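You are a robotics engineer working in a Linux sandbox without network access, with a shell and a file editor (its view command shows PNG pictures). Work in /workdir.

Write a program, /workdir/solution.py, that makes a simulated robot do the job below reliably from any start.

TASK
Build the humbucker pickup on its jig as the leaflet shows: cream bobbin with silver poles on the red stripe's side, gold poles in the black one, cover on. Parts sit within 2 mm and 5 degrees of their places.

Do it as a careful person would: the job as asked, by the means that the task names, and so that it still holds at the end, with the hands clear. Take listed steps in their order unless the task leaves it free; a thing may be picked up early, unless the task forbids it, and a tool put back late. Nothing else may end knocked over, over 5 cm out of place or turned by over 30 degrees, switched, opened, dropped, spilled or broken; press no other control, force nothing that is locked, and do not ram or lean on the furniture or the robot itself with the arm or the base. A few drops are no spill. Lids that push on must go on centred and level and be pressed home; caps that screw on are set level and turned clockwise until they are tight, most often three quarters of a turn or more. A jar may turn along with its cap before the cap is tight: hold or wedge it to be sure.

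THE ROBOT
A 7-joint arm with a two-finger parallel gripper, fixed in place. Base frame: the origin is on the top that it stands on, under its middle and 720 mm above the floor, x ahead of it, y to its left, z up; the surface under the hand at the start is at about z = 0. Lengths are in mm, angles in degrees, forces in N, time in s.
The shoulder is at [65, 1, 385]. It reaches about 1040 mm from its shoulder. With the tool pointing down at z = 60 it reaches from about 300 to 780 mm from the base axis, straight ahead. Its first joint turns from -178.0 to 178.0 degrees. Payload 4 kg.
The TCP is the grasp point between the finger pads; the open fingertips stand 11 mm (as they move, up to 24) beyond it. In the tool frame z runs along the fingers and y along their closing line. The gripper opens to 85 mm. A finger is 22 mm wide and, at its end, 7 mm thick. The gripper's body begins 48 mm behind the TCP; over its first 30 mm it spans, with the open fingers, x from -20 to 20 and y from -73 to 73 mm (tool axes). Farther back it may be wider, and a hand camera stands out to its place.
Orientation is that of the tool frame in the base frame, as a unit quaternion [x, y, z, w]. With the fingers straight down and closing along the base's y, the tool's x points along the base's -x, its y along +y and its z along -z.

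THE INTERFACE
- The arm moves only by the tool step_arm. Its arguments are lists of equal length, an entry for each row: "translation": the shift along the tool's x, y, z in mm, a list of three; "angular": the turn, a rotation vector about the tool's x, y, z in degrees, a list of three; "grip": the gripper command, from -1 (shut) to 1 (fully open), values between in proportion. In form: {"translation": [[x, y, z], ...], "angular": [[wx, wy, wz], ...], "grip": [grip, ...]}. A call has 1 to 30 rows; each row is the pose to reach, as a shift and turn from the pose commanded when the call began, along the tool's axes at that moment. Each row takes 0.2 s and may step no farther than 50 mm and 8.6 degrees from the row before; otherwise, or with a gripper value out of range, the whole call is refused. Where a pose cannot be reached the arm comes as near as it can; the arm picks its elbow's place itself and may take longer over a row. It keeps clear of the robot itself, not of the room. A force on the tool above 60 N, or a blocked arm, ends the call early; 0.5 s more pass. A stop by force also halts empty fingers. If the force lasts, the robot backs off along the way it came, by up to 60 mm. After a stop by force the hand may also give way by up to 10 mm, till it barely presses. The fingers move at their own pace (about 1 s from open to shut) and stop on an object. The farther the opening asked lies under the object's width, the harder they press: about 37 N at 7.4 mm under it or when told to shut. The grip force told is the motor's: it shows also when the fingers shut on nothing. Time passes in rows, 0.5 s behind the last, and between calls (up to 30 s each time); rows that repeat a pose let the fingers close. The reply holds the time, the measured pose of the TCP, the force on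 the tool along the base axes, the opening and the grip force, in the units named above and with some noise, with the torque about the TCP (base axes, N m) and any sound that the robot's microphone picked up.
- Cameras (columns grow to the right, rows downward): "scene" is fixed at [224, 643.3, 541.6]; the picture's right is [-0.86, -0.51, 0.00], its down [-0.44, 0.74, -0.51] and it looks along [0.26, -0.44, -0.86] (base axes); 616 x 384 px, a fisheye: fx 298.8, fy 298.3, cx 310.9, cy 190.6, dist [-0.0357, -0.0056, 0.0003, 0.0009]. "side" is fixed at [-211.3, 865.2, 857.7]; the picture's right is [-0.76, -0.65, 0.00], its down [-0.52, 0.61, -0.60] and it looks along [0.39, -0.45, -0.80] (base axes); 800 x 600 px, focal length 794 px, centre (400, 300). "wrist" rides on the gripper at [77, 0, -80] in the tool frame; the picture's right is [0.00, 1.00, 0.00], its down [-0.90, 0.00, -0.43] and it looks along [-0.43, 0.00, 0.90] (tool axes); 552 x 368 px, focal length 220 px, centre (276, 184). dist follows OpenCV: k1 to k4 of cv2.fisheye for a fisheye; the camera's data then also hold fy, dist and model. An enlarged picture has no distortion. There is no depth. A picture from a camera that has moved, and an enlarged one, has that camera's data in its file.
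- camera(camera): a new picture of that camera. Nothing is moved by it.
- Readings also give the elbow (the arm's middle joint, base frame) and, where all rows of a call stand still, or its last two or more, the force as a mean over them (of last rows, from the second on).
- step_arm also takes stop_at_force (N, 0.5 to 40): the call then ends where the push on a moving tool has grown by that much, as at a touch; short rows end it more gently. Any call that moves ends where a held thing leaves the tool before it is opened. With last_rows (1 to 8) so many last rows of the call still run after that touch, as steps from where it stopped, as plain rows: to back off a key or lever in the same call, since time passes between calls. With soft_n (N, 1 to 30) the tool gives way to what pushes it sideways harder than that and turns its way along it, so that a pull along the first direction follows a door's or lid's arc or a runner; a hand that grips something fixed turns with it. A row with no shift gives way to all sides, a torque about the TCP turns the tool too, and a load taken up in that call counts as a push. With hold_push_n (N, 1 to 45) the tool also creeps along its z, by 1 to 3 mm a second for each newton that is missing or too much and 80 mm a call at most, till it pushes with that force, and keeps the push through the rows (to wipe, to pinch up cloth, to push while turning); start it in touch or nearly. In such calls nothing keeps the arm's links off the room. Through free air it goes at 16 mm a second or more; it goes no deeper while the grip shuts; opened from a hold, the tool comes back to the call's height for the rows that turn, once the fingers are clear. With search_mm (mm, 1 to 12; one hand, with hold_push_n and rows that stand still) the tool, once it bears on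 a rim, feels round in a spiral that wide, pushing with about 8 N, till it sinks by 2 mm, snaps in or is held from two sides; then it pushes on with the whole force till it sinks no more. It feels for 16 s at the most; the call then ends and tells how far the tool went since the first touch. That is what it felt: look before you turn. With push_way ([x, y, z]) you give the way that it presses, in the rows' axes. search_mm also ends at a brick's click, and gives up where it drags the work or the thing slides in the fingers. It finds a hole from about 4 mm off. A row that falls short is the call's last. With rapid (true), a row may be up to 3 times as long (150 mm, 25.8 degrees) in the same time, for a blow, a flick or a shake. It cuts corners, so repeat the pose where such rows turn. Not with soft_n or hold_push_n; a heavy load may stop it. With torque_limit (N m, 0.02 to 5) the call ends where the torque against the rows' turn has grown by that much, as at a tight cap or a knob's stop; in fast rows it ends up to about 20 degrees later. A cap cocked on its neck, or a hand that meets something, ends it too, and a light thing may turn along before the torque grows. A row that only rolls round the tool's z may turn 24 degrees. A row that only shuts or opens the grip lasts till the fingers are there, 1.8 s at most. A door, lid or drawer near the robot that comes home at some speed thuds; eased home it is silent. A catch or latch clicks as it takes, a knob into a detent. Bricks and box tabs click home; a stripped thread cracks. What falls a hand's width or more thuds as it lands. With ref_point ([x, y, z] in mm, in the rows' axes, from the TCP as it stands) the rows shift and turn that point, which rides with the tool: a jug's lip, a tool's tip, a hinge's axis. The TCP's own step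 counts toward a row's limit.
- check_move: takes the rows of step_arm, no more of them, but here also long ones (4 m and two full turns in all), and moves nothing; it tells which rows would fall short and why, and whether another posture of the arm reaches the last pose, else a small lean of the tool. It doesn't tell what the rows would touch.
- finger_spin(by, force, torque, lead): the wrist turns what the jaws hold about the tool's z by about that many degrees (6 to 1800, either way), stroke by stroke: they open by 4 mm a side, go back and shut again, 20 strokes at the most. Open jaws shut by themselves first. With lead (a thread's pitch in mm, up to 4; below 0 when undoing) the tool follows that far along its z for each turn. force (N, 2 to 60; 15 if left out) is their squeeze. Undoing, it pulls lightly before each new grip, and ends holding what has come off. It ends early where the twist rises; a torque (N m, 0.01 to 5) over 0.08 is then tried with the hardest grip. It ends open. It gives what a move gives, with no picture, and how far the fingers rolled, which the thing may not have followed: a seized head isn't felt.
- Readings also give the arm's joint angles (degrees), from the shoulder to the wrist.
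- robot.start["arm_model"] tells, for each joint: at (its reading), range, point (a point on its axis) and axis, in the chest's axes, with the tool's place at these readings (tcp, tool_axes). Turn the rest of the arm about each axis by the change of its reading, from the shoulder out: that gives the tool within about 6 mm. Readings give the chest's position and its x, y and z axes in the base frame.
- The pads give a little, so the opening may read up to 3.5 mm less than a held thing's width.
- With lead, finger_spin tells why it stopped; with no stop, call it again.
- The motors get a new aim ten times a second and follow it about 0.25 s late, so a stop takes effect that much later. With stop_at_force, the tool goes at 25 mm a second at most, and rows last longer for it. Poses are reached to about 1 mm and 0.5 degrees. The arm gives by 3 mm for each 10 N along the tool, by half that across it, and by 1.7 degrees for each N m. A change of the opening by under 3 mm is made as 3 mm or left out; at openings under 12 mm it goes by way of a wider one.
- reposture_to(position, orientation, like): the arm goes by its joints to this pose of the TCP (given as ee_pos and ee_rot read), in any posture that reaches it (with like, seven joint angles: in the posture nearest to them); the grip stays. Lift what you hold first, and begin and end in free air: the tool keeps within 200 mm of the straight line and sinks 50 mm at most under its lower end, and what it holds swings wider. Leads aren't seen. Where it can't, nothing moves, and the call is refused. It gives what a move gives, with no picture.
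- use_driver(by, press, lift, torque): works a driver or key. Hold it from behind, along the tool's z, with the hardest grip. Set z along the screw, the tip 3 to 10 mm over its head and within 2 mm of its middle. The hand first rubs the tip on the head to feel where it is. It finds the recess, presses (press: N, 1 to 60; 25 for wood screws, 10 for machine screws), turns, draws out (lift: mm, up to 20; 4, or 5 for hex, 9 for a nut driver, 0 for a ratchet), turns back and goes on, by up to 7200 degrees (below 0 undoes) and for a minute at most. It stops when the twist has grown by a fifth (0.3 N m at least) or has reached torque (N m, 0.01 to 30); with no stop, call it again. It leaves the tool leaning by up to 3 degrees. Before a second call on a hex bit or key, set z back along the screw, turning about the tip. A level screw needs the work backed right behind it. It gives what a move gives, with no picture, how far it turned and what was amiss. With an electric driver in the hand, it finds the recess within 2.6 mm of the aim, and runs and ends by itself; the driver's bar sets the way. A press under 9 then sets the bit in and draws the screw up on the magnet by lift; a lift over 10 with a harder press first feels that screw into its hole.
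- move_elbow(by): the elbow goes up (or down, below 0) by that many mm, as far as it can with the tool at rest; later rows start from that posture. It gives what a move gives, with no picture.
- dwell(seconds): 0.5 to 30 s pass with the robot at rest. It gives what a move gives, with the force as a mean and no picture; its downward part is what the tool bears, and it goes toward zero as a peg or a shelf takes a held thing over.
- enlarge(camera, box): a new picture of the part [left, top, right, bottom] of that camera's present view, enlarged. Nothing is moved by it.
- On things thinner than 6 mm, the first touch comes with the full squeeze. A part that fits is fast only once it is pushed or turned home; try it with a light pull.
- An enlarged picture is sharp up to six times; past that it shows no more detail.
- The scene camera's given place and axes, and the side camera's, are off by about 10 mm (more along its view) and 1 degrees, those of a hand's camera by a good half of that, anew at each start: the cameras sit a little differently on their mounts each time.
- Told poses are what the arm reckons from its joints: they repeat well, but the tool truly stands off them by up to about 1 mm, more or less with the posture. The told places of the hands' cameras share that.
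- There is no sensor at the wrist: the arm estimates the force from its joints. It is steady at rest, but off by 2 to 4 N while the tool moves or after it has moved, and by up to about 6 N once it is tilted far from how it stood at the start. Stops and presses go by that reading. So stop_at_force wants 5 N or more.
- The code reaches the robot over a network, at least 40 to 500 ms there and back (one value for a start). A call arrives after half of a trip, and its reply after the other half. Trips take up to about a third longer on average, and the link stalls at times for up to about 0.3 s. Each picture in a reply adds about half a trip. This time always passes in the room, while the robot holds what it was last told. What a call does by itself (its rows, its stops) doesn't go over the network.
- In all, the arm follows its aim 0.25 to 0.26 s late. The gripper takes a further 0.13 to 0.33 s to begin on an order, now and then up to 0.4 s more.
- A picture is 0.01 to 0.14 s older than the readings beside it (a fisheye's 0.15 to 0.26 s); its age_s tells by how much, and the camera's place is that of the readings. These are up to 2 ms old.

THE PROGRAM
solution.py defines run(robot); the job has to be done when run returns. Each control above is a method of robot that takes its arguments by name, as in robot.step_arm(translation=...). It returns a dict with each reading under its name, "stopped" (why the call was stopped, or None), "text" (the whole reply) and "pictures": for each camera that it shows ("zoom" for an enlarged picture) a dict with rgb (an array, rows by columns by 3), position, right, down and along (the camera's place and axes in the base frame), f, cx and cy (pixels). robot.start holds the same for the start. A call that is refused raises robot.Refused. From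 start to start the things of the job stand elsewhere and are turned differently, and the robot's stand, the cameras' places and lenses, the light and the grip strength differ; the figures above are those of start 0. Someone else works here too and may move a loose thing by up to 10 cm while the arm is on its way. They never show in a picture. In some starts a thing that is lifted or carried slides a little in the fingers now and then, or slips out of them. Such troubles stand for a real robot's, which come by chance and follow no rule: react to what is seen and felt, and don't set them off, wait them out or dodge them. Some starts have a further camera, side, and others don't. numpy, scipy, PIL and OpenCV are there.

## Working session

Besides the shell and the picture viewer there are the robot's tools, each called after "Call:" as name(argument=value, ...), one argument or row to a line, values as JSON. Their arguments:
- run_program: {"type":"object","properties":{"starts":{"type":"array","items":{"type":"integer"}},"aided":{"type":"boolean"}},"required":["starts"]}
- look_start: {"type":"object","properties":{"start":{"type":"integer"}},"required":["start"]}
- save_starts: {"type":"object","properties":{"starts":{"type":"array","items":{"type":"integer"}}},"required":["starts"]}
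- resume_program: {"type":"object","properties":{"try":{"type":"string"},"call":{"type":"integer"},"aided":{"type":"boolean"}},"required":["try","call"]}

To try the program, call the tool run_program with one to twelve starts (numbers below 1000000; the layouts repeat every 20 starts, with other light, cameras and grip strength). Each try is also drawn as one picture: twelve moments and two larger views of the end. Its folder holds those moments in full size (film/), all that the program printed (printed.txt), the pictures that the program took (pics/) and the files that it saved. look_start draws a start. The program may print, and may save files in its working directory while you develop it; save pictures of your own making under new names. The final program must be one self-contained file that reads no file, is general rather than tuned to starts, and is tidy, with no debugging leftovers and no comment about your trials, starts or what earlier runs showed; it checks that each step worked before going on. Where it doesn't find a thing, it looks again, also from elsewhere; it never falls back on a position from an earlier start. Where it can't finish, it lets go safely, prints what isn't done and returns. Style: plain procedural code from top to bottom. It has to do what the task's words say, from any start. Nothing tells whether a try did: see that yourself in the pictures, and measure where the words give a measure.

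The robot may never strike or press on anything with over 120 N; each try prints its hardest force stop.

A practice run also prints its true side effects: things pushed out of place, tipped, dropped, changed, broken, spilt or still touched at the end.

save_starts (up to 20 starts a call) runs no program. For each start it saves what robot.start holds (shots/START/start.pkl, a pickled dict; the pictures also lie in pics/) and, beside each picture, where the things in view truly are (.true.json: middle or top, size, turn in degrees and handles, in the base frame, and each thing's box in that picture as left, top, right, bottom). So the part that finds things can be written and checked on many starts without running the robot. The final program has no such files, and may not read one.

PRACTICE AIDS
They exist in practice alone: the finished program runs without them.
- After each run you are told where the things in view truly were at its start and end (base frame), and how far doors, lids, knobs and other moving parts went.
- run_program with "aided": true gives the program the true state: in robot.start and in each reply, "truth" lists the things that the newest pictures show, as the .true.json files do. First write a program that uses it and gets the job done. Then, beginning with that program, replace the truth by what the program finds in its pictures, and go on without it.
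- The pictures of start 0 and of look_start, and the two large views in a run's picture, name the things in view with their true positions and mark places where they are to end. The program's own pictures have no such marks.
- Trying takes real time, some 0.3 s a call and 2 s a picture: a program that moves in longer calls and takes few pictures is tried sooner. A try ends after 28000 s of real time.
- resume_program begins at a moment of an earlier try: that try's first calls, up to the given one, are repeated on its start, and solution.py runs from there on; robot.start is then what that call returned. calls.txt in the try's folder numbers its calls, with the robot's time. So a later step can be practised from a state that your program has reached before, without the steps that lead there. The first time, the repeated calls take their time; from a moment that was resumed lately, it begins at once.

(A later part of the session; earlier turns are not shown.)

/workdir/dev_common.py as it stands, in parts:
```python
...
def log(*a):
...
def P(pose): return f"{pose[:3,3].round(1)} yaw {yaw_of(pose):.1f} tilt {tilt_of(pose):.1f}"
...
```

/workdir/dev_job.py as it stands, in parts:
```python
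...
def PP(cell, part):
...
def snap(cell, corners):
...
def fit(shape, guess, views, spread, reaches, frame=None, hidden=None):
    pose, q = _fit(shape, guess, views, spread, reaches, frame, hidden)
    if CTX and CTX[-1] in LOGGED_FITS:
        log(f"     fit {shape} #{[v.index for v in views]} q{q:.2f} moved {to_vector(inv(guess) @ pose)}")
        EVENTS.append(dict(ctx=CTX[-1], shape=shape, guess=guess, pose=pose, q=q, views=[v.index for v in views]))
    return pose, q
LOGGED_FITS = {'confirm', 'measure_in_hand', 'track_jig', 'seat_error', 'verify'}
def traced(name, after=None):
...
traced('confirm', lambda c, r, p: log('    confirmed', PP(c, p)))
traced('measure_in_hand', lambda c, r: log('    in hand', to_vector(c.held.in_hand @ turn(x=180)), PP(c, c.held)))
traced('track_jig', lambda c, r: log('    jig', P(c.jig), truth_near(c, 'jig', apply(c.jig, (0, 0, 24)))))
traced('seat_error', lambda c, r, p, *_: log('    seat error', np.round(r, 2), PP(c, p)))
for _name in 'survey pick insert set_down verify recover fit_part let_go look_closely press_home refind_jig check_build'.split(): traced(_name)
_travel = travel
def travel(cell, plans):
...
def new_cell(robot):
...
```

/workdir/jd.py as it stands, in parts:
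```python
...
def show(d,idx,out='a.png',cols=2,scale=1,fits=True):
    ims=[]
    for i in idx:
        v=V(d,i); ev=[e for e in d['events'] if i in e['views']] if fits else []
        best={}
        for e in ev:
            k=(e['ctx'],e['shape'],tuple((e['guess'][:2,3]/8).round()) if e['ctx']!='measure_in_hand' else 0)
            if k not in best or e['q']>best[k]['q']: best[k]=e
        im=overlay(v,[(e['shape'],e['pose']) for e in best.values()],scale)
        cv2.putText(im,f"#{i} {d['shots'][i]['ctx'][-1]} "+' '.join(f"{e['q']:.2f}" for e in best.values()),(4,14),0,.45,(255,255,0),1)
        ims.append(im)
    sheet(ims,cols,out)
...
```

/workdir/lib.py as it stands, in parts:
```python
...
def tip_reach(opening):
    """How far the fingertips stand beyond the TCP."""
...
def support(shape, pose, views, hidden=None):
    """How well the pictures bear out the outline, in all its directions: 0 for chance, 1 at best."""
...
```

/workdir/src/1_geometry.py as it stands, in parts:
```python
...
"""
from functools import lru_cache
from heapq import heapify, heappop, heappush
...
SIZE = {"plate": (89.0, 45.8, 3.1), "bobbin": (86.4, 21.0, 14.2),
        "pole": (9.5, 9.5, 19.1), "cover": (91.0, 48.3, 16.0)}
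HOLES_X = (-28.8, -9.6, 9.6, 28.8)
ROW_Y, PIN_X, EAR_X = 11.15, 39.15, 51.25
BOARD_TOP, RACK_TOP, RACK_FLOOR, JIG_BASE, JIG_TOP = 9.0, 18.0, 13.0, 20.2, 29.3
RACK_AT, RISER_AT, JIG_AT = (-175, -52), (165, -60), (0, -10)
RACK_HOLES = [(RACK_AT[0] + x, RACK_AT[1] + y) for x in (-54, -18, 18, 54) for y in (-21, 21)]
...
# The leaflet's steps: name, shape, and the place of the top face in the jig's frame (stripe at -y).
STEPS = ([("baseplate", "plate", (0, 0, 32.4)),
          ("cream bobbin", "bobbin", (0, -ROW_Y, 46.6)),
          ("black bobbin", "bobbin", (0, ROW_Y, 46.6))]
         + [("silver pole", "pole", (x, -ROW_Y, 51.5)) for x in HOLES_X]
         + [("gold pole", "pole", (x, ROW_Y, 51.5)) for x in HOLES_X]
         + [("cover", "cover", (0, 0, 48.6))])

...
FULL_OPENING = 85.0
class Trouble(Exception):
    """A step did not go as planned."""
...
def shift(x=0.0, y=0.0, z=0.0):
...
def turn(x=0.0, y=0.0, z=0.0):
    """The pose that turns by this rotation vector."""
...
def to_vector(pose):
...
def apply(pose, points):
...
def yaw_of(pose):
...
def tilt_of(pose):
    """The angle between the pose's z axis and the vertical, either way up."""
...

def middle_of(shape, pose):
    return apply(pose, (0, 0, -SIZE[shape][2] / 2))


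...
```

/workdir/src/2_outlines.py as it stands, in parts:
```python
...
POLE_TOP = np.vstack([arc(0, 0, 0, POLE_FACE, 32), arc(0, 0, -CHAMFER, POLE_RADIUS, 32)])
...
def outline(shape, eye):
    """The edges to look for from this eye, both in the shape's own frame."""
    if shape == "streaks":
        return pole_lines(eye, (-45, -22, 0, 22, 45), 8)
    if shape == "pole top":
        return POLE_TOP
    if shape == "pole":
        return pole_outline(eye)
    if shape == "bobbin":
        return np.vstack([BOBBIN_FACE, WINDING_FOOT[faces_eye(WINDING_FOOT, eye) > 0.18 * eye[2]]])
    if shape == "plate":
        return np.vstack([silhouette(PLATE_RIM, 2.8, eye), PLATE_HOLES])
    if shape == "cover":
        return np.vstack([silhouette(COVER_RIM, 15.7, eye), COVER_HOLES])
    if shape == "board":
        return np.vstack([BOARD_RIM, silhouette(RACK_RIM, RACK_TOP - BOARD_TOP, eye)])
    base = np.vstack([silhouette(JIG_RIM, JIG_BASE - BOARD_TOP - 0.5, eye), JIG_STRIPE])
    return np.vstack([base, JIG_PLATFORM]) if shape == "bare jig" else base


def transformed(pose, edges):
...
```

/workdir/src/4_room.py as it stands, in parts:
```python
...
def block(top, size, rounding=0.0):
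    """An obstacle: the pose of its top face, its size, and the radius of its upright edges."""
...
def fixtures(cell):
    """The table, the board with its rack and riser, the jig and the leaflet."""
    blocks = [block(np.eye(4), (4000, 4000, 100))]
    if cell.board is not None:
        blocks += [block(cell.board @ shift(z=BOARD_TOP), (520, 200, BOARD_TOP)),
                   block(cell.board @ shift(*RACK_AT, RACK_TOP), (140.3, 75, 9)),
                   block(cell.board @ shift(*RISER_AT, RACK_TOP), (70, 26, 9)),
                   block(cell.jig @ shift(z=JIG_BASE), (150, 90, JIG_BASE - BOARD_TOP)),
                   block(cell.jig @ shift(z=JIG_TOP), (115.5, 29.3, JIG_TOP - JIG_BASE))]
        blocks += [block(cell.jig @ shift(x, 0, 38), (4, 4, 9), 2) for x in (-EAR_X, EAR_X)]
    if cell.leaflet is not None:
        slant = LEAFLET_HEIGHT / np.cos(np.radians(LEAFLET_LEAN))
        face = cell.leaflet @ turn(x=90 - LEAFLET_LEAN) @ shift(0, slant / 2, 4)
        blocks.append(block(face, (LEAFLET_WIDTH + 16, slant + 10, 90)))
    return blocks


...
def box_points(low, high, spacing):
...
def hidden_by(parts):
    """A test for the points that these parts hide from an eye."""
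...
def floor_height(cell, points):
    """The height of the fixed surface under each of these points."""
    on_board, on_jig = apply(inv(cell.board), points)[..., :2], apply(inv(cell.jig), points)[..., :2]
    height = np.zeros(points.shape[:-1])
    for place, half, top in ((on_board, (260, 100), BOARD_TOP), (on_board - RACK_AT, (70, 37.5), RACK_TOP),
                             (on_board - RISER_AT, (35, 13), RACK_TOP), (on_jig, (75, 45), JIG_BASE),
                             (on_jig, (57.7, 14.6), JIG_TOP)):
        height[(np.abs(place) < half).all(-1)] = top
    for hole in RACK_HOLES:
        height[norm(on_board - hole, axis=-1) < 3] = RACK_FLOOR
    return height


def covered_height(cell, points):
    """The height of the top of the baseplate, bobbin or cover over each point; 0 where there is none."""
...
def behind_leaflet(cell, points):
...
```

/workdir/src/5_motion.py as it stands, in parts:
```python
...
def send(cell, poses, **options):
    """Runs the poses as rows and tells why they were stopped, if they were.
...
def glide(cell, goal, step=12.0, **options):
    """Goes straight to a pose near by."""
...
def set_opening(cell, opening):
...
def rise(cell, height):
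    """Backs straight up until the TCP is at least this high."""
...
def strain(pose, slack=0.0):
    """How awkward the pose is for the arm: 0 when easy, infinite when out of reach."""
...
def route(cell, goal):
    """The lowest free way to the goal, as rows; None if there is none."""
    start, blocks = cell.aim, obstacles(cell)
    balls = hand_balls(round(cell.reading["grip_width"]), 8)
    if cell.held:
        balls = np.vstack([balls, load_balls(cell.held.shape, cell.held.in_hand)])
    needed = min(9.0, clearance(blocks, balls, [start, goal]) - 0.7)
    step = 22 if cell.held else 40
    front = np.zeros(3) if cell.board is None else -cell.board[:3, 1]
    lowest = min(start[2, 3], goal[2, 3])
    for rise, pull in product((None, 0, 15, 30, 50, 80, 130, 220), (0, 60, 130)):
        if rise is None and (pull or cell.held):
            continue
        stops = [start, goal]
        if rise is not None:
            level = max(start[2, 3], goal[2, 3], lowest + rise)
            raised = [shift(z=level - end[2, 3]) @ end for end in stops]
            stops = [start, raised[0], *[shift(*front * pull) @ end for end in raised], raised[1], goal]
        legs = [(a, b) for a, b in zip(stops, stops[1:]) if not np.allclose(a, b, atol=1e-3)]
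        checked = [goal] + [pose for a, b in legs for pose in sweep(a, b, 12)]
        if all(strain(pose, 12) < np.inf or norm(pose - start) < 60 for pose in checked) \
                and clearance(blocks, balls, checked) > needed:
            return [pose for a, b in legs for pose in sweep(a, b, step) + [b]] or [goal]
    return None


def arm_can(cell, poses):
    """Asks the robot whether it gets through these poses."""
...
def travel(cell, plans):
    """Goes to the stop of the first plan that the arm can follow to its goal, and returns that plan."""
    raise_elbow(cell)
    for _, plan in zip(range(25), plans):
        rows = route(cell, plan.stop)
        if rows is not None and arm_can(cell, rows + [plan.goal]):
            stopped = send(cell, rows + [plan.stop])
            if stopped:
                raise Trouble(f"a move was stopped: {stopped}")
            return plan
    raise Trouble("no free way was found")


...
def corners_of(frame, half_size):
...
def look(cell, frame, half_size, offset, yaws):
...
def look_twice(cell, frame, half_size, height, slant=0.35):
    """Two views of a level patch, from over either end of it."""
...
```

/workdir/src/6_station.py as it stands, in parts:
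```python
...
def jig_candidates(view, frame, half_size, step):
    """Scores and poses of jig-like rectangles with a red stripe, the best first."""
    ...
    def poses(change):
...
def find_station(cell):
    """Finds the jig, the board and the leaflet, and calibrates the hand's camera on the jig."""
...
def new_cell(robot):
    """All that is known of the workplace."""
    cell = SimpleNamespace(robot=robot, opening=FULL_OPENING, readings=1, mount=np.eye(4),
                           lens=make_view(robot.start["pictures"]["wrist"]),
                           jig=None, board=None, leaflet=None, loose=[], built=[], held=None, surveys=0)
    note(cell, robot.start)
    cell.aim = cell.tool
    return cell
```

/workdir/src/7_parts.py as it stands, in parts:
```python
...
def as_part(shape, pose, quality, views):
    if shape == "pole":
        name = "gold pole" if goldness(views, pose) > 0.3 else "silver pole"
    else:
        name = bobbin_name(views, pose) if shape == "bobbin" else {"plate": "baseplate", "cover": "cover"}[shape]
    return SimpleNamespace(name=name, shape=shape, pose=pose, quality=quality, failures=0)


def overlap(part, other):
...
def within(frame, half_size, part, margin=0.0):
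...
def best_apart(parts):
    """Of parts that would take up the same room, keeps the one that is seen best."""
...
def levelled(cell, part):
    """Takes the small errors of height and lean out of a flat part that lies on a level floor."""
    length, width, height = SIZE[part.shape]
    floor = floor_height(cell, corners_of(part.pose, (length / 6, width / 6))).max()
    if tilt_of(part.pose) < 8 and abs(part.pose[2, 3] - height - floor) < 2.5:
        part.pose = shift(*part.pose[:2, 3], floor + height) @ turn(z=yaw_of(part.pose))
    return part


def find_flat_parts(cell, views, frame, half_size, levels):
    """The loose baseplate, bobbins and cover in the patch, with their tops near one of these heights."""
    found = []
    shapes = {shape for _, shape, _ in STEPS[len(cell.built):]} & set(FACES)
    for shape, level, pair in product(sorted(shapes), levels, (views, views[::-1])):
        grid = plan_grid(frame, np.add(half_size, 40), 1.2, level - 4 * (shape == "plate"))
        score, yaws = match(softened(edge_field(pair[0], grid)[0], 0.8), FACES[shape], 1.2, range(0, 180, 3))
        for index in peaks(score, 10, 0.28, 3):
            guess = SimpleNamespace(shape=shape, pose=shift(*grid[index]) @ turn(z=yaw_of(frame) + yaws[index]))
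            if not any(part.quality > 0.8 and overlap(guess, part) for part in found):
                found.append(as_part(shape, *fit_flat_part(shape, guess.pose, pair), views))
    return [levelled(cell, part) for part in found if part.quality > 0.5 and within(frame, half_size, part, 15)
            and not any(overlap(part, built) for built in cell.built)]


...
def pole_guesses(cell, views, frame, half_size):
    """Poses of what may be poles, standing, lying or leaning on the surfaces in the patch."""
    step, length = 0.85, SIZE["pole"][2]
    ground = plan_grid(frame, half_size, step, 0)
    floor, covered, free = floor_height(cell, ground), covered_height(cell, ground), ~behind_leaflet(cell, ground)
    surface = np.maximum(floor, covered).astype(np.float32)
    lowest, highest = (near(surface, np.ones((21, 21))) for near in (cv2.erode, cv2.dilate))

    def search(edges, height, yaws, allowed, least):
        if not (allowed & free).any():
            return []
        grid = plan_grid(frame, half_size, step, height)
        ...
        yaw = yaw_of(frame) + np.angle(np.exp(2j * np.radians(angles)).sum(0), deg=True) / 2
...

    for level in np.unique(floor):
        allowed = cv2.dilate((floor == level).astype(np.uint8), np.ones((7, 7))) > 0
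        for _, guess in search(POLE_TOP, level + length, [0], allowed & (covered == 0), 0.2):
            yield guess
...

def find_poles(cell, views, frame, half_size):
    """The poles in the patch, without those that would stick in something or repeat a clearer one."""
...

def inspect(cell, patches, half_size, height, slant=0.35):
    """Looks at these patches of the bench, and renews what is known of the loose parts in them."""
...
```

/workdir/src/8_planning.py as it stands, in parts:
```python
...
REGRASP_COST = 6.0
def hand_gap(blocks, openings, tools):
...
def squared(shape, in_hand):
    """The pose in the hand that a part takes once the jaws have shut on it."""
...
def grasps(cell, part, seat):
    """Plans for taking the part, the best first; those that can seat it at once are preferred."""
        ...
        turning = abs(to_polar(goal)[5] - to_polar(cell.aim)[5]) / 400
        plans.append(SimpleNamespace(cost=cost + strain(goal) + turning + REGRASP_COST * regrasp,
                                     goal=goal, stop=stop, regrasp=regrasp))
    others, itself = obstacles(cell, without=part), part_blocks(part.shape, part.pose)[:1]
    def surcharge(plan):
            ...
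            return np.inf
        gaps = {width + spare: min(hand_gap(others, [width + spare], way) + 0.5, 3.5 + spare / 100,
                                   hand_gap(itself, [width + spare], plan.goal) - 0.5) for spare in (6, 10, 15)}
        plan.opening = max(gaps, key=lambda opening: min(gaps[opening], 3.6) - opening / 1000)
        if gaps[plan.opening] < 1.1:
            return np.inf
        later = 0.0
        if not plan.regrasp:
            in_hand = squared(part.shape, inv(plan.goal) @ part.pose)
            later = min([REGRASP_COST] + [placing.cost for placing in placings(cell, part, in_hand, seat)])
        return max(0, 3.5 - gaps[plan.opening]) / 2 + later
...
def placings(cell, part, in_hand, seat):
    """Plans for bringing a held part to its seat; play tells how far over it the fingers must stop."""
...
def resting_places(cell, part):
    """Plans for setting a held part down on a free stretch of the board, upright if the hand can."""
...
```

View /workdir/pics/a.png

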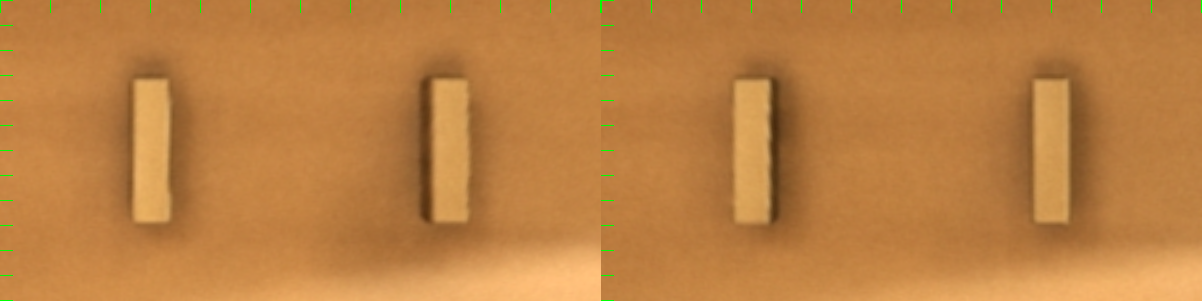

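View /workdir/pics/b.png

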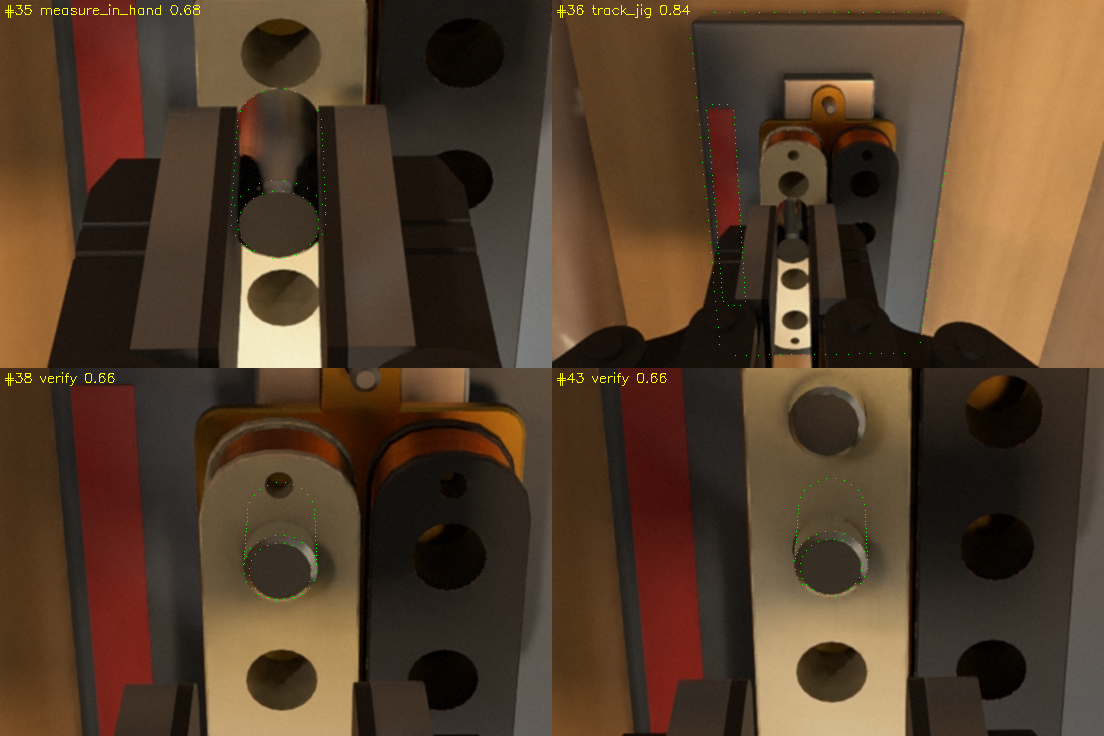

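```bash
cd /workdir && python3 - <<'EOF'
import re
def sub(f,a,b,n=1):
    s=open(f).read(); assert s.count(a)>=1,(f,a); open(f,'w').write(s.replace(a,b) if n==0 else s.replace(a,b,n))
sub('src/1_geometry.py','RACK_AT, RISER_AT, JIG_AT = (-175, -52), (165, -60), (0, -10)','RACK_AT, JIG_AT, SLATS_AT = (-175, -52), (0, -10), ((135.2, -60), (194.8, -60))')
sub('src/4_room.py','''                   block(cell.board @ shift(*RISER_AT, RACK_TOP), (70, 26, 9)),
''','')
sub('src/4_room.py','''        blocks += [block(cell.jig @ shift(x, 0, 38)''','''        blocks += [block(cell.board @ shift(*slat, RACK_TOP), (7.4, 28.8, 9)) for slat in SLATS_AT]
        blocks += [block(cell.jig @ shift(x, 0, 38)''')
sub('src/4_room.py','its rack and riser','its rack and slats')
sub('src/4_room.py','''                             (on_board - RISER_AT, (35, 13), RACK_TOP), (on_jig, (75, 45), JIG_BASE),
                             (on_jig, (57.7, 14.6), JIG_TOP)):''','''                             *((on_board - slat, (3.7, 14.4), RACK_TOP) for slat in SLATS_AT),
                             (on_jig, (75, 45), JIG_BASE), (on_jig, (57.7, 14.6), JIG_TOP)):''')
sub('src/2_outlines.py','''    """The edges to look for from this eye, both in the shape's own frame."""
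''','''    """The edges to look for from this eye, both in the shape's own frame.

    A shape is a name, or a list of names with their poses."""
    if isinstance(shape, list):
        return np.vstack([transformed(pose, outline(piece, apply(inv(pose), eye))) for piece, pose in shape])
''')
sub('src/7_parts.py','''    floor = floor_height(cell, corners_of(part.pose, (length / 6, width / 6))).max()''','''    floor = floor_height(cell, apply(part.pose, box_points((-length / 2.8, -width / 6, 0),
                                                           (length / 2.8, width / 6, 0), 3))).max()''')
sub('src/7_parts.py','quality=quality, failures=0)','quality=quality, close_up=False, step=None)')
sub('src/7_parts.py','{shape for _, shape, _ in STEPS[len(cell.built):]}','{step.shape for step in missing(cell)}')
sub('src/7_parts.py','''    for level in np.unique(floor):
        allowed = cv2.dilate((floor == level).astype(np.uint8), np.ones((7, 7))) > 0
        for _, guess in search(POLE_TOP, level + length, [0], allowed & (covered == 0), 0.2):''','''    for level in np.unique(surface):
        allowed = cv2.dilate((surface == level).astype(np.uint8), np.ones((7, 7))) > 0
        for _, guess in search(POLE_TOP, level + length, [0], allowed, 0.2):''')
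sub('src/7_parts.py','''    floor, covered, free = floor_height(cell, ground), covered_height(cell, ground), ~behind_leaflet(cell, ground)
    surface = np.maximum(floor, covered).astype(np.float32)
''','''    free = ~behind_leaflet(cell, ground)
    surface = np.maximum(floor_height(cell, ground), covered_height(cell, ground)).astype(np.float32)
''')
s=open('src/7_parts.py').read()
s=s[:s.index('def inspect(')]+'''def missing(cell):
    return [step for step in STEPS if not any(part.step is step for part in cell.built)]


def shortfall(cell, name, least_quality):
    """How many of the parts of this name that are still needed have not been seen that well."""
    return (sum(step.name == name for step in missing(cell))
            - sum(part.name == name and part.quality > least_quality for part in cell.loose))


def inspect(cell, patches, half_size, height, slant=0.35, levels=(21, 35, 50)):
    """Looks at these patches of the bench, and renews what is known of the loose parts in them."""
    set_opening(cell, FULL_OPENING)
    seen = []
    for frame in patches:
        try:
            seen.append((look_twice(cell, frame, np.add(half_size, 14), height, slant), frame, half_size))
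        except Trouble:
            rise(cell, 150)
    cell.loose = [part for part in cell.loose
                  if not any(within(frame, half_size, part, -3) for _, frame, _ in seen)]
    for patch in seen:
        cell.loose = best_apart(cell.loose + find_flat_parts(cell, *patch, levels))
    for patch in seen:
        cell.loose = best_apart(cell.loose + find_poles(cell, *patch))
    cell.loose = [part for part in cell.loose if part.quality > 0.45 or shortfall(cell, part.name, part.quality) > 0]


def patch_at(cell, point):
    return shift(*point[:2], 15) @ turn(z=yaw_of(cell.board))


def look_closely(cell, point, shape):
    half_size, height = ((50, 38), 150) if shape == "pole" else ((80, 60), 200)
    inspect(cell, [patch_at(cell, point)], half_size, height)
    for part in cell.loose:
        part.close_up |= within(patch_at(cell, point), half_size, part, -3)


def survey(cell):
    """Looks over the board and the bench round it; from other places and wider each time."""
    if cell.surveys < 2:
        xs, ys, slant = (205, 0, -205), (-115, 65), 0.35 - 0.1 * cell.surveys
    else:
        xs, ys, slant = np.array((300, 100, -100, -300)) + cell.surveys % 2 * 40, (-215, -40, 110), 0.45
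    patches = [cell.board @ shift(x, y, 15) for row, y in enumerate(ys) for x in xs[::(-1) ** row]]
    inspect(cell, patches, (105, 92), 250, slant, (21, 35, 50) if cell.surveys else (21,))
    cell.surveys += 1


def look_for(cell, step, point):
    """Looks round this point, and wider if a part for this step has gone from there."""
    look_closely(cell, point, step.shape)
    if shortfall(cell, step.name, 0.33) > 0:
        inspect(cell, [patch_at(cell, point)], (112, 105), 270)


'''
open('src/7_parts.py','w').write(s)
sub('src/1_geometry.py','''STEPS = ([("baseplate", "plate", (0, 0, 32.4)),
          ("cream bobbin", "bobbin", (0, -ROW_Y, 46.6)),
          ("black bobbin", "bobbin", (0, ROW_Y, 46.6))]
         + [("silver pole", "pole", (x, -ROW_Y, 51.5)) for x in HOLES_X]
         + [("gold pole", "pole", (x, ROW_Y, 51.5)) for x in HOLES_X]
         + [("cover", "cover", (0, 0, 48.6))])''','''Step = namedtuple("Step", "name shape place")
STEPS = [Step("baseplate", "plate", (0, 0, 32.4)),
         Step("cream bobbin", "bobbin", (0, -ROW_Y, 46.6)),
         Step("black bobbin", "bobbin", (0, ROW_Y, 46.6)),
         *(Step("silver pole", "pole", (x, -ROW_Y, 51.5)) for x in HOLES_X),
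         *(Step("gold pole", "pole", (x, ROW_Y, 51.5)) for x in HOLES_X),
         Step("cover", "cover", (0, 0, 48.6))]''')
sub('src/1_geometry.py','from functools import','from collections import namedtuple\nfrom functools import')
sub('src/1_geometry.py','''def middle_of(''','''def alike(pose, other, distance, angle):
    return norm(pose[:3, 3] - other[:3, 3]) < distance and norm(to_vector(inv(pose) @ other)[3:]) < angle


def middle_of(''')
sub('src/5_motion.py','''    for _, plan in zip(range(25), plans):
        rows = route(cell, plan.stop)
        if rows is not None and arm_can(cell, rows + [plan.goal]):
            stopped = send(cell, rows + [plan.stop])
            if stopped:
                raise Trouble(f"a move was stopped: {stopped}")
            return plan
    raise Trouble("no free way was found")''','''    barred = []
    for plan in plans:
        if any(alike(plan.goal, goal, 25, 7) for goal in barred):
            continue
        rows = route(cell, plan.stop)
        if rows is not None and arm_can(cell, rows + [plan.goal]):
            stopped = send(cell, rows + [plan.stop])
            if stopped:
                raise Trouble(f"a move was stopped: {stopped}")
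            return plan
        barred.append(plan.goal)
        if len(barred) == 30:
            break
    raise Trouble("no free way was found")''')
sub('src/5_motion.py','if rise is None and (pull or cell.held):','if rise is None and (pull or cell.held or lowest < 100):')
sub('src/6_station.py','loose=[], built=[], held=None, surveys=0)','loose=[], built=[], held=None,\n                           surveys=0, mishaps=[], doubt=None)')
sub('src/8_planning.py','''        plans.append(SimpleNamespace(cost=cost + strain(goal) + turning + REGRASP_COST * regrasp,
                                     goal=goal, stop=stop, regrasp=regrasp))''','''        cost += strain(goal) + turning + REGRASP_COST * regrasp
        plans.append(SimpleNamespace(cost=cost, goal=goal, stop=stop, regrasp=regrasp))''')
sub('src/8_planning.py','''        later = 0.0
        if not plan.regrasp:
            in_hand = squared(part.shape, inv(plan.goal) @ part.pose)
            later = min(''','''        later = 3.0 * sum(alike(plan.goal, mishap, 15, 20) for mishap in cell.mishaps)
        if not plan.regrasp:
            in_hand = squared(part.shape, inv(plan.goal) @ part.pose)
            later += min(''')
sub('src/8_planning.py','gaps = {width + spare: min(hand_gap(others, [width + spare], way) + 0.5, 3.5 + spare / 100,\n','gaps = {width + spare: min(hand_gap(others, [width + spare], way) + 0.5, 3.5,\n')
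sub('src/8_planning.py','plan.opening = max(gaps, key=lambda opening: min(gaps[opening], 3.6) - opening / 1000)','plan.opening = max(gaps, key=gaps.get)')
EOF
cat > src/9_job.py <<'EOF'
# ---------------------------------------------------------------- watching the build

SEEN_WELL = {"plate": 0.45, "bobbin": 0.55, "pole": 0.3, "cover": 0.55}


def surround(shape, pose, margin):
    """The corners of a box round a part."""
    length, width, height = SIZE[shape]
    length = 113 if shape == "plate" else length
    return apply(pose, list(product((-length / 2 - margin, length / 2 + margin),
                                    (-width / 2 - margin, width / 2 + margin), (-height - margin, margin))))


def seat_of(cell, step):
    return cell.jig @ shift(*step.place)


def move_jig(cell, jig):
    cell.jig = jig
    for part in cell.built:
        part.pose = seat_of(cell, part.step)


def fit_jig(cell, views):
    """Measures the jig with the parts on it anew; tells whether it is still about where it was."""
    shape = [("jig", np.eye(4))] + [(part.shape, shift(*part.step.place)) for part in cell.built
                                    if part.shape != "pole"]
    hidden = hidden_by(cell.built + cell.loose + ([cell.held] if cell.held else []))
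    fits = [fit(shape, cell.jig @ shift(x), views, (1.5, 1.5, 0, 0, 0, 1), (1.5, 1, 0.7, 0.5), hidden=hidden)
            for x in (0, -1.5, 1.5)]
    jig = max(fits, key=lambda result: result[1])[0]
    if support("jig", jig, views, hidden) < 0.55:
        return False
    move_jig(cell, jig)
    return True


def track_jig(cell):
    """The same from where the hand is."""
    return fit_jig(cell, [snap(cell, corners_of(cell.jig @ shift(z=JIG_BASE), (82, 52)))])


def look_at_jig(cell):
    """Two views of the jig, which is searched for if it has been moved."""
    for _ in range(3):
        views = look_twice(cell, cell.jig @ shift(z=35), (85, 55), 170, 0.45)
        if fit_jig(cell, views):
            return views
        yaw = yaw_of(cell.board)
        overview = look(cell, cell.jig, (190, 150), (0, 0, 330), (yaw - 90, yaw + 90, yaw, yaw + 180))
        for _, jig in jig_candidates(overview, cell.jig, (150, 150), 1.2)[:1]:
            move_jig(cell, fit("jig", jig, [overview], (3, 3, 0, 0, 0, 3), (3, 2, 1.5, 1))[0])
    raise Trouble("the jig is not where it was")


def seen_at_seat(cell, step, views):
    """The part that these views show in or just over the step's seat, or None."""
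    spread = (0.2, 0.2, 3, 0, 0, 0) if step.shape == "pole" else (0.5, 0.5, 3, 3, 3, 0.5)
    hidden = hidden_by([part for part in cell.built if part.step is not step])
    fits = [fit(step.shape, seat_of(cell, step) @ shift(z=z), views, spread, (1.5, 1, 0.7, 0.5), hidden=hidden)
            for z in (0, 3, 6, 9, 12, 14)]
    pose, quality = max(fits, key=lambda result: result[1])
    sunk = pose[2, 3] < step.place[2] - 2.5
    return as_part(step.shape, pose, quality, views) if quality > SEEN_WELL[step.shape] and not sunk else None


def accept(cell, step, part):
    """Counts the step as done if this is its part and it sits at its seat."""
    if part is None or part.name != step.name:
        return False
    off = to_vector(inv(seat_of(cell, step)) @ part.pose)
    if norm(off[:2]) > 1.5 or off[2] > 1.3 or norm(off[3:]) > 3:
        return False
    part.step, part.pose = step, seat_of(cell, step)
    cell.loose = [other for other in cell.loose if not (other.shape == part.shape and overlap(other, part))]
    cell.built.append(part)
    return True


def examine(cell, shape):
    """Looks from both ends at what is in the seats for parts of this shape."""
    set_opening(cell, FULL_OPENING)
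    views = look_at_jig(cell)
    for step in STEPS:
        if step.shape == shape:
            cell.built = [part for part in cell.built if part.step is not step]
            part = seen_at_seat(cell, step, views)
            if not accept(cell, step, part) and part is not None:
                part.close_up = True
                cell.loose = best_apart(cell.loose + [part])


# ---------------------------------------------------------------- handling a part

def is_gripping(cell):
    return cell.held is not None and cell.reading["grip_width"] > SIZE[cell.held.shape][1] - 3.6


def check_grip(cell):
    if not is_gripping(cell):
        raise Trouble(f"the {cell.held.name} is not in the fingers")


def confirm(cell, part):
    """Looks at the part from just over it; returns how far it stands off what was thought."""
    view = snap(cell, surround(part.shape, part.pose, 6))
    middle = shift(*middle_of(part.shape, part.pose))
    upright_pole = part.shape == "pole" and tilt_of(part.pose) < 10
    pose, quality = fit(part.shape, part.pose, [view], (2, 2, 0, 0, 0, 0 if upright_pole else 3),
                        (3, 2, 1.5, 1, 0.7, 0.5), middle,
                        hidden_by([other for other in cell.loose + cell.built if other is not part]))
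    if quality < SEEN_WELL[part.shape] or as_part(part.shape, pose, quality, [view]).name != part.name:
        raise Trouble(f"the {part.name} is not where it was seen")
    change, part.pose = pose @ inv(part.pose), pose
    return change


def pick(cell, part, step):
    """Takes the part and lifts it; tells whether it has to be set down and taken anew."""
    width = SIZE[part.shape][1]
    cell.mishaps.append(part.pose)
    set_opening(cell, width + 10)
    plan = travel(cell, grasps(cell, part, seat_of(cell, step)))
    cell.mishaps[-1] = plan.goal
    set_opening(cell, plan.opening)
    change = confirm(cell, part)
    stop, goal = change @ plan.stop, change @ plan.goal
    away = (stop - goal)[:3, 3] / norm((stop - goal)[:3, 3])
    sinking = tip_reach(width) - tip_reach(plan.opening)
    on_floor = hand_gap(fixtures(cell), [width], shift(*away * -1.5) @ goal) < 0
    glide(cell, stop)
    stopped = glide(cell, shift(*away * (-sinking - 3) * on_floor) @ goal, 3, stop_at_force=7)
    if (cell.tool - goal)[:3, 3] @ away > 2.5:
        glide(cell, stop)
        raise Trouble(f"the fingers met something on their way to the {part.name}")
    if stopped:
        glide(cell, shift(*away * (sinking + 0.7)) @ cell.tool)
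    set_opening(cell, width - 8)
    part.in_hand = squared(part.shape, inv(cell.tool) @ part.pose)
    cell.loose.remove(part)
    cell.held = part
    check_grip(cell)
    askew = abs(cell.reading["grip_width"] - width) > 1.5
    glide(cell, shift(z=30) @ cell.aim, 8)
    check_grip(cell)
    cell.mishaps.pop()
    return plan.regrasp or askew


def measure_in_hand(cell):
    """Finds how the part sits in the fingers, where it may have slid or swung; tells whether it could."""
    check_grip(cell)
    part = cell.held
    part.pose = cell.tool @ part.in_hand
    view = snap(cell, surround(part.shape, part.pose, 7))
    pads = view.tool @ shift(z=tip_reach(SIZE[part.shape][1]) - 4)
    best = part.pose, -1.0
    for slide, sink, swing in sorted(product((0, -4, 4), (0, 4), (0, -10, 10)), key=np.count_nonzero):
        guess = pads @ shift(slide, 0, sink) @ turn(y=swing) @ inv(pads) @ view.tool @ part.in_hand
        best = max(best, fit(part.shape, guess, [view], (2, 0.6, 1, 1, 2, 0.7), (2.5, 1.5, 1, 0.7, 0.5, 0.4), pads),
                   key=lambda result: result[1])
        if best[1] > SEEN_WELL[part.shape] + 0.25:
            break
    if best[1] > SEEN_WELL[part.shape]:
        part.pose, part.in_hand = best[0], inv(view.tool) @ best[0]
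    return best[1] > SEEN_WELL[part.shape]


def let_go(cell):
    """Opens the fingers a little and lifts them off the part."""
    cell.held = None
    cell.doubt = cell.tool[:3, 3]
    set_opening(cell, cell.reading["grip_width"] + 6)
    glide(cell, shift(z=45) @ cell.aim, 8)


def set_down(cell):
    """Puts the held part on a free stretch of the board."""
    part = cell.held
    measure_in_hand(cell)
    plan = travel(cell, resting_places(cell, part))
    resting = plan.goal @ part.in_hand
    measure_in_hand(cell)
    goal = resting @ inv(part.in_hand)
    glide(cell, shift(z=12) @ goal, 6)
    if glide(cell, shift(z=-4) @ goal, 2, stop_at_force=6):
        glide(cell, shift(z=0.5) @ cell.tool)
    check_grip(cell)
    part.pose, part.close_up = resting, False
    cell.loose.append(part)
    let_go(cell)
    cell.doubt = resting[:3, 3]


def insert(cell, step):
    """Brings the held part over its seat, aims it by sight, lowers it until it is well in, and lets go."""
    part = cell.held
    plan = travel(cell, placings(cell, part, part.in_hand, seat_of(cell, step)))
    for _ in range(3):
        if not measure_in_hand(cell):
            raise Trouble(f"the {part.name} does not sit well in the fingers")
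        if not track_jig(cell):
            raise Trouble("the jig is not where it was")
        plans = [again for again in placings(cell, part, part.in_hand, seat_of(cell, step)) if again.yaw == plan.yaw]
        if not plans:
            break
        plan = plans[0]
        glide(cell, plan.stop)
        glide(cell, shift(z=-10) @ plan.stop, 5)
        check_grip(cell)
        glide(cell, plan.goal, 1.2, stop_at_force=8)
        check_grip(cell)
        if (cell.tool @ part.in_hand)[2, 3] - step.place[2] < max(plan.play, 0) + 2:
            let_go(cell)
            return
        glide(cell, plan.stop, 6)
    raise Trouble(f"the {part.name} does not go in")


# ---------------------------------------------------------------- the job

def choose(cell, name):
    """The loose part of this name that is easiest to take."""
    if not any(part.name == name for part in cell.loose):
        survey(cell)

    def difficulty(part):
        mishaps = sum(norm(mishap[:2, 3] - part.pose[:2, 3]) < 25 for mishap in cell.mishaps)
        return mishaps + (tilt_of(part.pose) > 10) * 0.3 - part.quality

    stock = [part for part in cell.loose if part.name == name]
    if not stock:
        raise Trouble(f"no {name} was found")
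    return min(stock, key=difficulty)


def try_step(cell, step):
    """Fits the step's part, or else gets nearer to that; cell.doubt is left at where to look next."""
    part = choose(cell, step.name)
    cell.doubt = middle_of(part.shape, part.pose)
    if not part.close_up and (tilt_of(part.pose) > 4 or part.quality < 0.4):
        return
    if pick(cell, part, step):
        set_down(cell)
        return
    insert(cell, step)
    if not (track_jig(cell) and accept(cell, step, seen_at_seat(
            cell, step, [snap(cell, surround(step.shape, seat_of(cell, step), 12))]))):
        raise Trouble(f"the {step.name} is not seen at its seat")
    if not any(other.shape == step.shape for other in missing(cell)):
        examine(cell, step.shape)
    if any(other is step for other in missing(cell)):
        raise Trouble(f"the {step.name} is not seated")
    cell.doubt = None


def clear_up(cell, step):
    """Frees the hand, and looks at the place where things may have changed."""
    if is_gripping(cell):
        if not track_jig(cell):
            look_at_jig(cell)
        set_down(cell)
    elif cell.held:
        let_go(cell)
    rise(cell, 110)
    if norm(cell.doubt[:2] - cell.jig[:2, 3]) < 60:
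        examine(cell, step.shape)
    if shortfall(cell, step.name, 0.33) > 0 or norm(cell.doubt[:2] - cell.jig[:2, 3]) >= 60:
        look_for(cell, step, cell.doubt)
    cell.doubt = None


def build(cell):
    """Works through the leaflet's steps; whatever goes wrong is looked at and tried again."""
    step, tries = None, 0
    while missing(cell):
        step, tries = missing(cell)[0], tries + 1 if missing(cell)[0] is step else 0
        if tries == MOST_TRIES:
            raise Trouble(f"the {step.name} could not be fitted")
        try:
            if cell.doubt is None:
                try_step(cell, step)
            else:
                clear_up(cell, step)
        except Trouble as trouble:
            print(f"Trying again: {trouble}.")


MOST_TRIES = 24


def run(robot):
    cell = new_cell(robot)
    try:
        find_station(cell)
        survey(cell)
        build(cell)
        print("The pickup is built.")
    except (Trouble, robot.Refused) as trouble:
        print(f"Stopped: {trouble}. Not fitted: {', '.join(step.name for step in missing(cell))}.")
    rise(cell, 180)
EOF
python3 - <<'EOF'
s=open('/workdir/dev_job.py').read()
s=s.replace("'track_jig', 'seat_error', 'verify'}","'fit_jig', 'seen_at_seat'}")
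s=s.replace("traced('track_jig', lambda c, r: log('    jig', P(c.jig)","traced('fit_jig', lambda c, r, *_: log('    jig', r, P(c.jig)")
s=s.replace("traced('seat_error', lambda c, r, p, *_: log('    seat error', np.round(r, 2), PP(c, p)))","traced('seen_at_seat', lambda c, r, s, *_: log('    at seat', None if r is None else f'{to_vector(inv(seat_of(c, s)) @ r.pose)} ' + PP(c, r)))")
s=s.replace("'survey pick insert set_down verify recover fit_part let_go look_closely press_home refind_jig check_build'","'survey pick insert set_down try_step clear_up let_go look_closely look_for examine look_at_jig press_home'")
s=s.replace("""log(f"     fit {shape} #""","""log(f"     fit {shape if isinstance(shape, str) else 'assembly'} #""")
s=s.replace("traced('measure_in_hand', lambda c, r: log('    in hand', ","traced('measure_in_hand', lambda c, r: log('    in hand', r, ")
open('/workdir/dev_job.py','w').write(s)
s=open('/workdir/jd.py').read()
s=s.replace("k=(e['ctx'],e['shape'],","k=(e['ctx'],str(e['shape'])[:8],")
open('/workdir/jd.py','w').write(s)
EOF
cat > lg.sh <<'EOF'
#!/bin/bash
# lg.sh run [pattern]: short log
grep -v "^   send\|snap #\|     fit \|cpu [0-9]*)" /workdir/runs/$1/log.txt | cut -c1-${W:-200}
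EOF
chmod +x lg.sh; ./build.sh dev_common.py dev_job.py
```

```text
(no output)
```

Call:
run_program(
  starts=[0,7,9,13],
  aided=true,
)

```text
start 0: the program ran to its end; ended at 494 s after 328 calls; force stops 0; side effects: none; picture: runs/011_start0/film.png
truly, at the start (base frame, mm): brass baseplate middle [130.0, 305.0, 25.0], turned -90.0 degrees; wound cream bobbin middle [195.0, 305.0, 16.0], turned -90.0 degrees; wound black bobbin middle [270.0, 266.0, 16.0], turned 102.0 degrees; silver pole piece middle [117.0, 699.0, 23.0], turned -90.0 degrees; silver pole piece middle [193.0, 579.0, 19.0], turned 45.0 degrees; silver pole piece middle [100.0, 534.0, 19.0], turned 59.0 degrees; silver pole piece middle [85.0, 611.0, 10.0], turned 101.0 degrees; gold pole piece middle [194.0, 609.0, 19.0], turned 103.0 degrees; gold pole piece middle [220.0, 618.0, 19.0], turned 8.0 degrees; gold pole piece middle [73.0, 370.0, 10.0], turned -168.0 degrees; gold pole piece middle [78.0, 322.0, 10.0], turned 28.0 degrees; black pickup cover middle [241.0, 692.0, 17.0], turned -132.0 degrees; pickup jig middle [180.0, 470.0, 24.0], turned -90.0 degrees; pickup parts board middle [190.0, 470.0, 9.0], turned -90.0 degrees
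truly, at the end (base frame, mm): brass baseplate middle [180.0, 470.0, 36.0], turned -90.0 degrees; wound cream bobbin middle [169.0, 470.0, 39.0], turned -90.0 degrees; wound black bobbin middle [191.0, 470.0, 39.0], turned 90.0 degrees; silver pole piece middle [168.0, 461.0, 42.0], turned -105.0 degrees; silver pole piece middle [168.0, 442.0, 42.0], turned -15.0 degrees; silver pole piece middle [169.0, 499.0, 42.0], turned 148.0 degrees; silver pole piece middle [169.0, 480.0, 42.0], turned -162.0 degrees; gold pole piece middle [191.0, 442.0, 42.0], turned 108.0 degrees; gold pole piece middle [190.0, 460.0, 42.0], turned 17.0 degrees; gold pole piece middle [191.0, 499.0, 42.0], turned 174.0 degrees; gold pole piece middle [191.0, 480.0, 42.0], turned 17.0 degrees; black pickup cover middle [180.0, 470.0, 41.0], turned -90.0 degrees; pickup jig middle [180.0, 470.0, 24.0], turned -90.0 degrees; pickup parts board middle [190.0, 470.0, 9.0], turned -90.0 degrees; pickup leaflet middle [450.0, 399.0, 133.0], turned -80.0 degrees
The pickup is built.

start 7: the program ran to its end; ended at 1199 s after 784 calls; force stops 0; side effects: none; picture: runs/011_start7/film.png
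truly, at the start (base frame, mm): brass baseplate middle [180.0, 305.0, 25.0], turned -90.0 degrees; wound cream bobbin middle [303.0, 212.0, 16.0], turned 165.0 degrees; wound black bobbin middle [336.0, 517.0, 16.0], turned 84.0 degrees; silver pole piece middle [118.0, 692.0, 5.0], turned 89.0 degrees; silver pole piece middle [238.0, 685.0, 19.0], turned -122.0 degrees; silver pole piece middle [107.0, 396.0, 10.0], turned -4.0 degrees; silver pole piece middle [158.0, 565.0, 19.0], turned -117.0 degrees; gold pole piece middle [251.0, 604.0, 19.0], turned -165.0 degrees; gold pole piece middle [246.0, 577.0, 19.0], turned -67.0 degrees; gold pole piece middle [129.0, 597.0, 10.0], turned -118.0 degrees; gold pole piece middle [92.0, 331.0, 10.0], turned 33.0 degrees; black pickup cover middle [295.0, 645.0, 17.0], turned -90.0 degrees; pickup jig middle [230.0, 470.0, 24.0], turned -90.0 degrees; pickup parts board middle [240.0, 470.0, 9.0], turned -90.0 degrees
truly, at the end (base frame, mm): brass baseplate middle [230.0, 471.0, 36.0], turned -90.0 degrees; wound cream bobbin middle [219.0, 471.0, 39.0], turned -90.0 degrees; wound black bobbin middle [241.0, 471.0, 39.0], turned 90.0 degrees; silver pole piece middle [219.0, 443.0, 42.0], turned -134.0 degrees; silver pole piece middle [219.0, 500.0, 42.0], turned -72.0 degrees; silver pole piece middle [219.0, 481.0, 42.0], turned -12.0 degrees; silver pole piece middle [219.0, 462.0, 42.0], turned -165.0 degrees; gold pole piece middle [241.0, 462.0, 42.0], turned -165.0 degrees; gold pole piece middle [241.0, 481.0, 42.0], turned -17.0 degrees; gold pole piece middle [241.0, 500.0, 42.0], turned -46.0 degrees; gold pole piece middle [241.0, 443.0, 42.0], turned 5.0 degrees; black pickup cover middle [230.0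, 471.0, 41.0], turned -90.0 degrees; pickup jig middle [230.0, 470.0, 24.0], turned -90.0 degrees; pickup parts board middle [240.0, 470.0, 9.0], turned -90.0 degrees; pickup leaflet middle [507.0, 487.0, 133.0], turned -86.0 degrees
Trying again: the silver pole does not go in.
Trying again: the silver pole does not go in.
Trying again: the silver pole does not go in.
Trying again: the silver pole does not go in.
Trying again: the silver pole does not go in.
Trying again: a move was stopped: stopped in row 10: the held thing left the tool; the commanded pose is now the measured one.
Trying again: no free way was found.
Trying again: the gold pole does not go in.
Trying again: the gold pole does not go in.
Trying again: the cover is not seated.
The pickup is built.

start 9: the program ran to its end; ended at 627 s after 388 calls; force stops 0; side effects: none; picture: runs/011_start9/film.png
truly, at the start (base frame, mm): brass baseplate middle [180.0, 255.0, 25.0], turned -90.0 degrees; wound cream bobbin middle [249.0, 215.0, 16.0], turned 95.0 degrees; wound black bobbin middle [349.0, 197.0, 13.0], turned 103.0 degrees; silver pole piece middle [120.0, 638.0, 10.0], turned 119.0 degrees; silver pole piece middle [209.0, 613.0, 23.0], turned -90.0 degrees; silver pole piece middle [114.0, 265.0, 10.0], turned -151.0 degrees; silver pole piece middle [91.0, 349.0, 10.0], turned -127.0 degrees; gold pole piece middle [236.0, 611.0, 19.0], turned 140.0 degrees; gold pole piece middle [277.0, 559.0, 19.0], turned 74.0 degrees; gold pole piece middle [121.0, 341.0, 10.0], turned 45.0 degrees; gold pole piece middle [119.0, 304.0, 10.0], turned 173.0 degrees; black pickup cover middle [319.0, 644.0, 17.0], turned 33.0 degrees; pickup leaflet middle [488.0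, 368.0, 133.0], turned -91.0 degrees; pickup jig middle [230.0, 420.0, 24.0], turned -90.0 degrees; pickup parts board middle [240.0, 420.0, 9.0], turned -90.0 degrees
truly, at the end (base frame, mm): brass baseplate middle [230.0, 420.0, 36.0], turned -90.0 degrees; wound cream bobbin middle [218.0, 421.0, 39.0], turned 90.0 degrees; wound black bobbin middle [240.0, 421.0, 39.0], turned 90.0 degrees; silver pole piece middle [218.0, 411.0, 42.0], turned 116.0 degrees; silver pole piece middle [218.0, 392.0, 42.0], turned -90.0 degrees; silver pole piece middle [218.0, 430.0, 42.0], turned -165.0 degrees; silver pole piece middle [218.0, 449.0, 42.0], turned -42.0 degrees; gold pole piece middle [240.0, 392.0, 42.0], turned 143.0 degrees; gold pole piece middle [240.0, 449.0, 42.0], turned 75.0 degrees; gold pole piece middle [241.0, 430.0, 42.0], turned 45.0 degrees; gold pole piece middle [240.0, 411.0, 42.0], turned 170.0 degrees; black pickup cover middle [229.0, 420.0, 41.0], turned 90.0 degrees; pickup jig middle [230.0, 420.0, 24.0], turned -90.0 degrees; pickup parts board middle [240.0, 420.0, 9.0], turned -90.0 degrees; pickup leaflet middle [488.0, 368.0, 133.0], turned -91.0 degrees
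Trying again: a move was stopped: stopped in row 9: the held thing left the tool; the commanded pose is now the measured one.
The pickup is built.

start 13: the program ran to its end; ended at 628 s after 436 calls; force stops 0; side effects: none; picture: runs/011_start13/film.png
truly, at the start (base frame, mm): brass baseplate middle [645.0, -120.0, 25.0], turned 0.0 degrees; wound cream bobbin middle [707.0, -3.0, 16.0], turned -31.0 degrees; wound black bobbin middle [601.0, 27.0, 16.0], turned -172.0 degrees; silver pole piece middle [257.0, -229.0, 10.0], turned 11.0 degrees; silver pole piece middle [274.0, -54.0, 19.0], turned 23.0 degrees; silver pole piece middle [323.0, -91.0, 23.0], turned 0.0 degrees; silver pole piece middle [631.0, -184.0, 10.0], turned -92.0 degrees; gold pole piece middle [251.0, -91.0, 23.0], turned 0.0 degrees; gold pole piece middle [224.0, 2.0, 19.0], turned -145.0 degrees; gold pole piece middle [392.0, -145.0, 19.0], turned -63.0 degrees; gold pole piece middle [473.0, -137.0, 19.0], turned 177.0 degrees; black pickup cover middle [305.0, -5.0, 17.0], turned 0.0 degrees; pickup jig middle [480.0, -70.0, 24.0], turned 0.0 degrees; pickup parts board middle [480.0, -60.0, 9.0], turned 0.0 degrees
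truly, at the end (base frame, mm): brass baseplate middle [480.0, -70.0, 36.0], turned 0.0 degrees; wound cream bobbin middle [479.0, -81.0, 39.0], turned 0.0 degrees; wound black bobbin middle [479.0, -59.0, 39.0], turned 180.0 degrees; silver pole piece middle [470.0, -81.0, 42.0], turned 132.0 degrees; silver pole piece middle [489.0, -81.0, 42.0], turned 104.0 degrees; silver pole piece middle [508.0, -81.0, 42.0], turned 89.0 degrees; silver pole piece middle [451.0, -81.0, 42.0], turned 18.0 degrees; gold pole piece middle [489.0, -60.0, 42.0], turned 15.0 degrees; gold pole piece middle [470.0, -59.0, 42.0], turned -172.0 degrees; gold pole piece middle [508.0, -59.0, 42.0], turned -42.0 degrees; gold pole piece middle [451.0, -59.0, 42.0], turned 171.0 degrees; black pickup cover middle [479.0, -71.0, 41.0], turned 0.0 degrees; pickup jig middle [480.0, -70.0, 24.0], turned 0.0 degrees; pickup parts board middle [480.0, -60.0, 9.0], turned 0.0 degrees; pickup leaflet middle [548.0, 168.0, 133.0], turned 0.0 degrees; blue flannel middle [901.0, 80.0, 17.0], its own corners [[828.0, 50.0, 1.0], [928.0, 6.0, 2.0], [997.0, 103.0, 7.0], [821.0, 154.0, 3.0]], 30% lying open
Trying again: the baseplate is not seen at its seat.
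Trying again: the silver pole does not go in.
Trying again: the silver pole does not go in.
Trying again: the cover is not seated.
The pickup is built.
```

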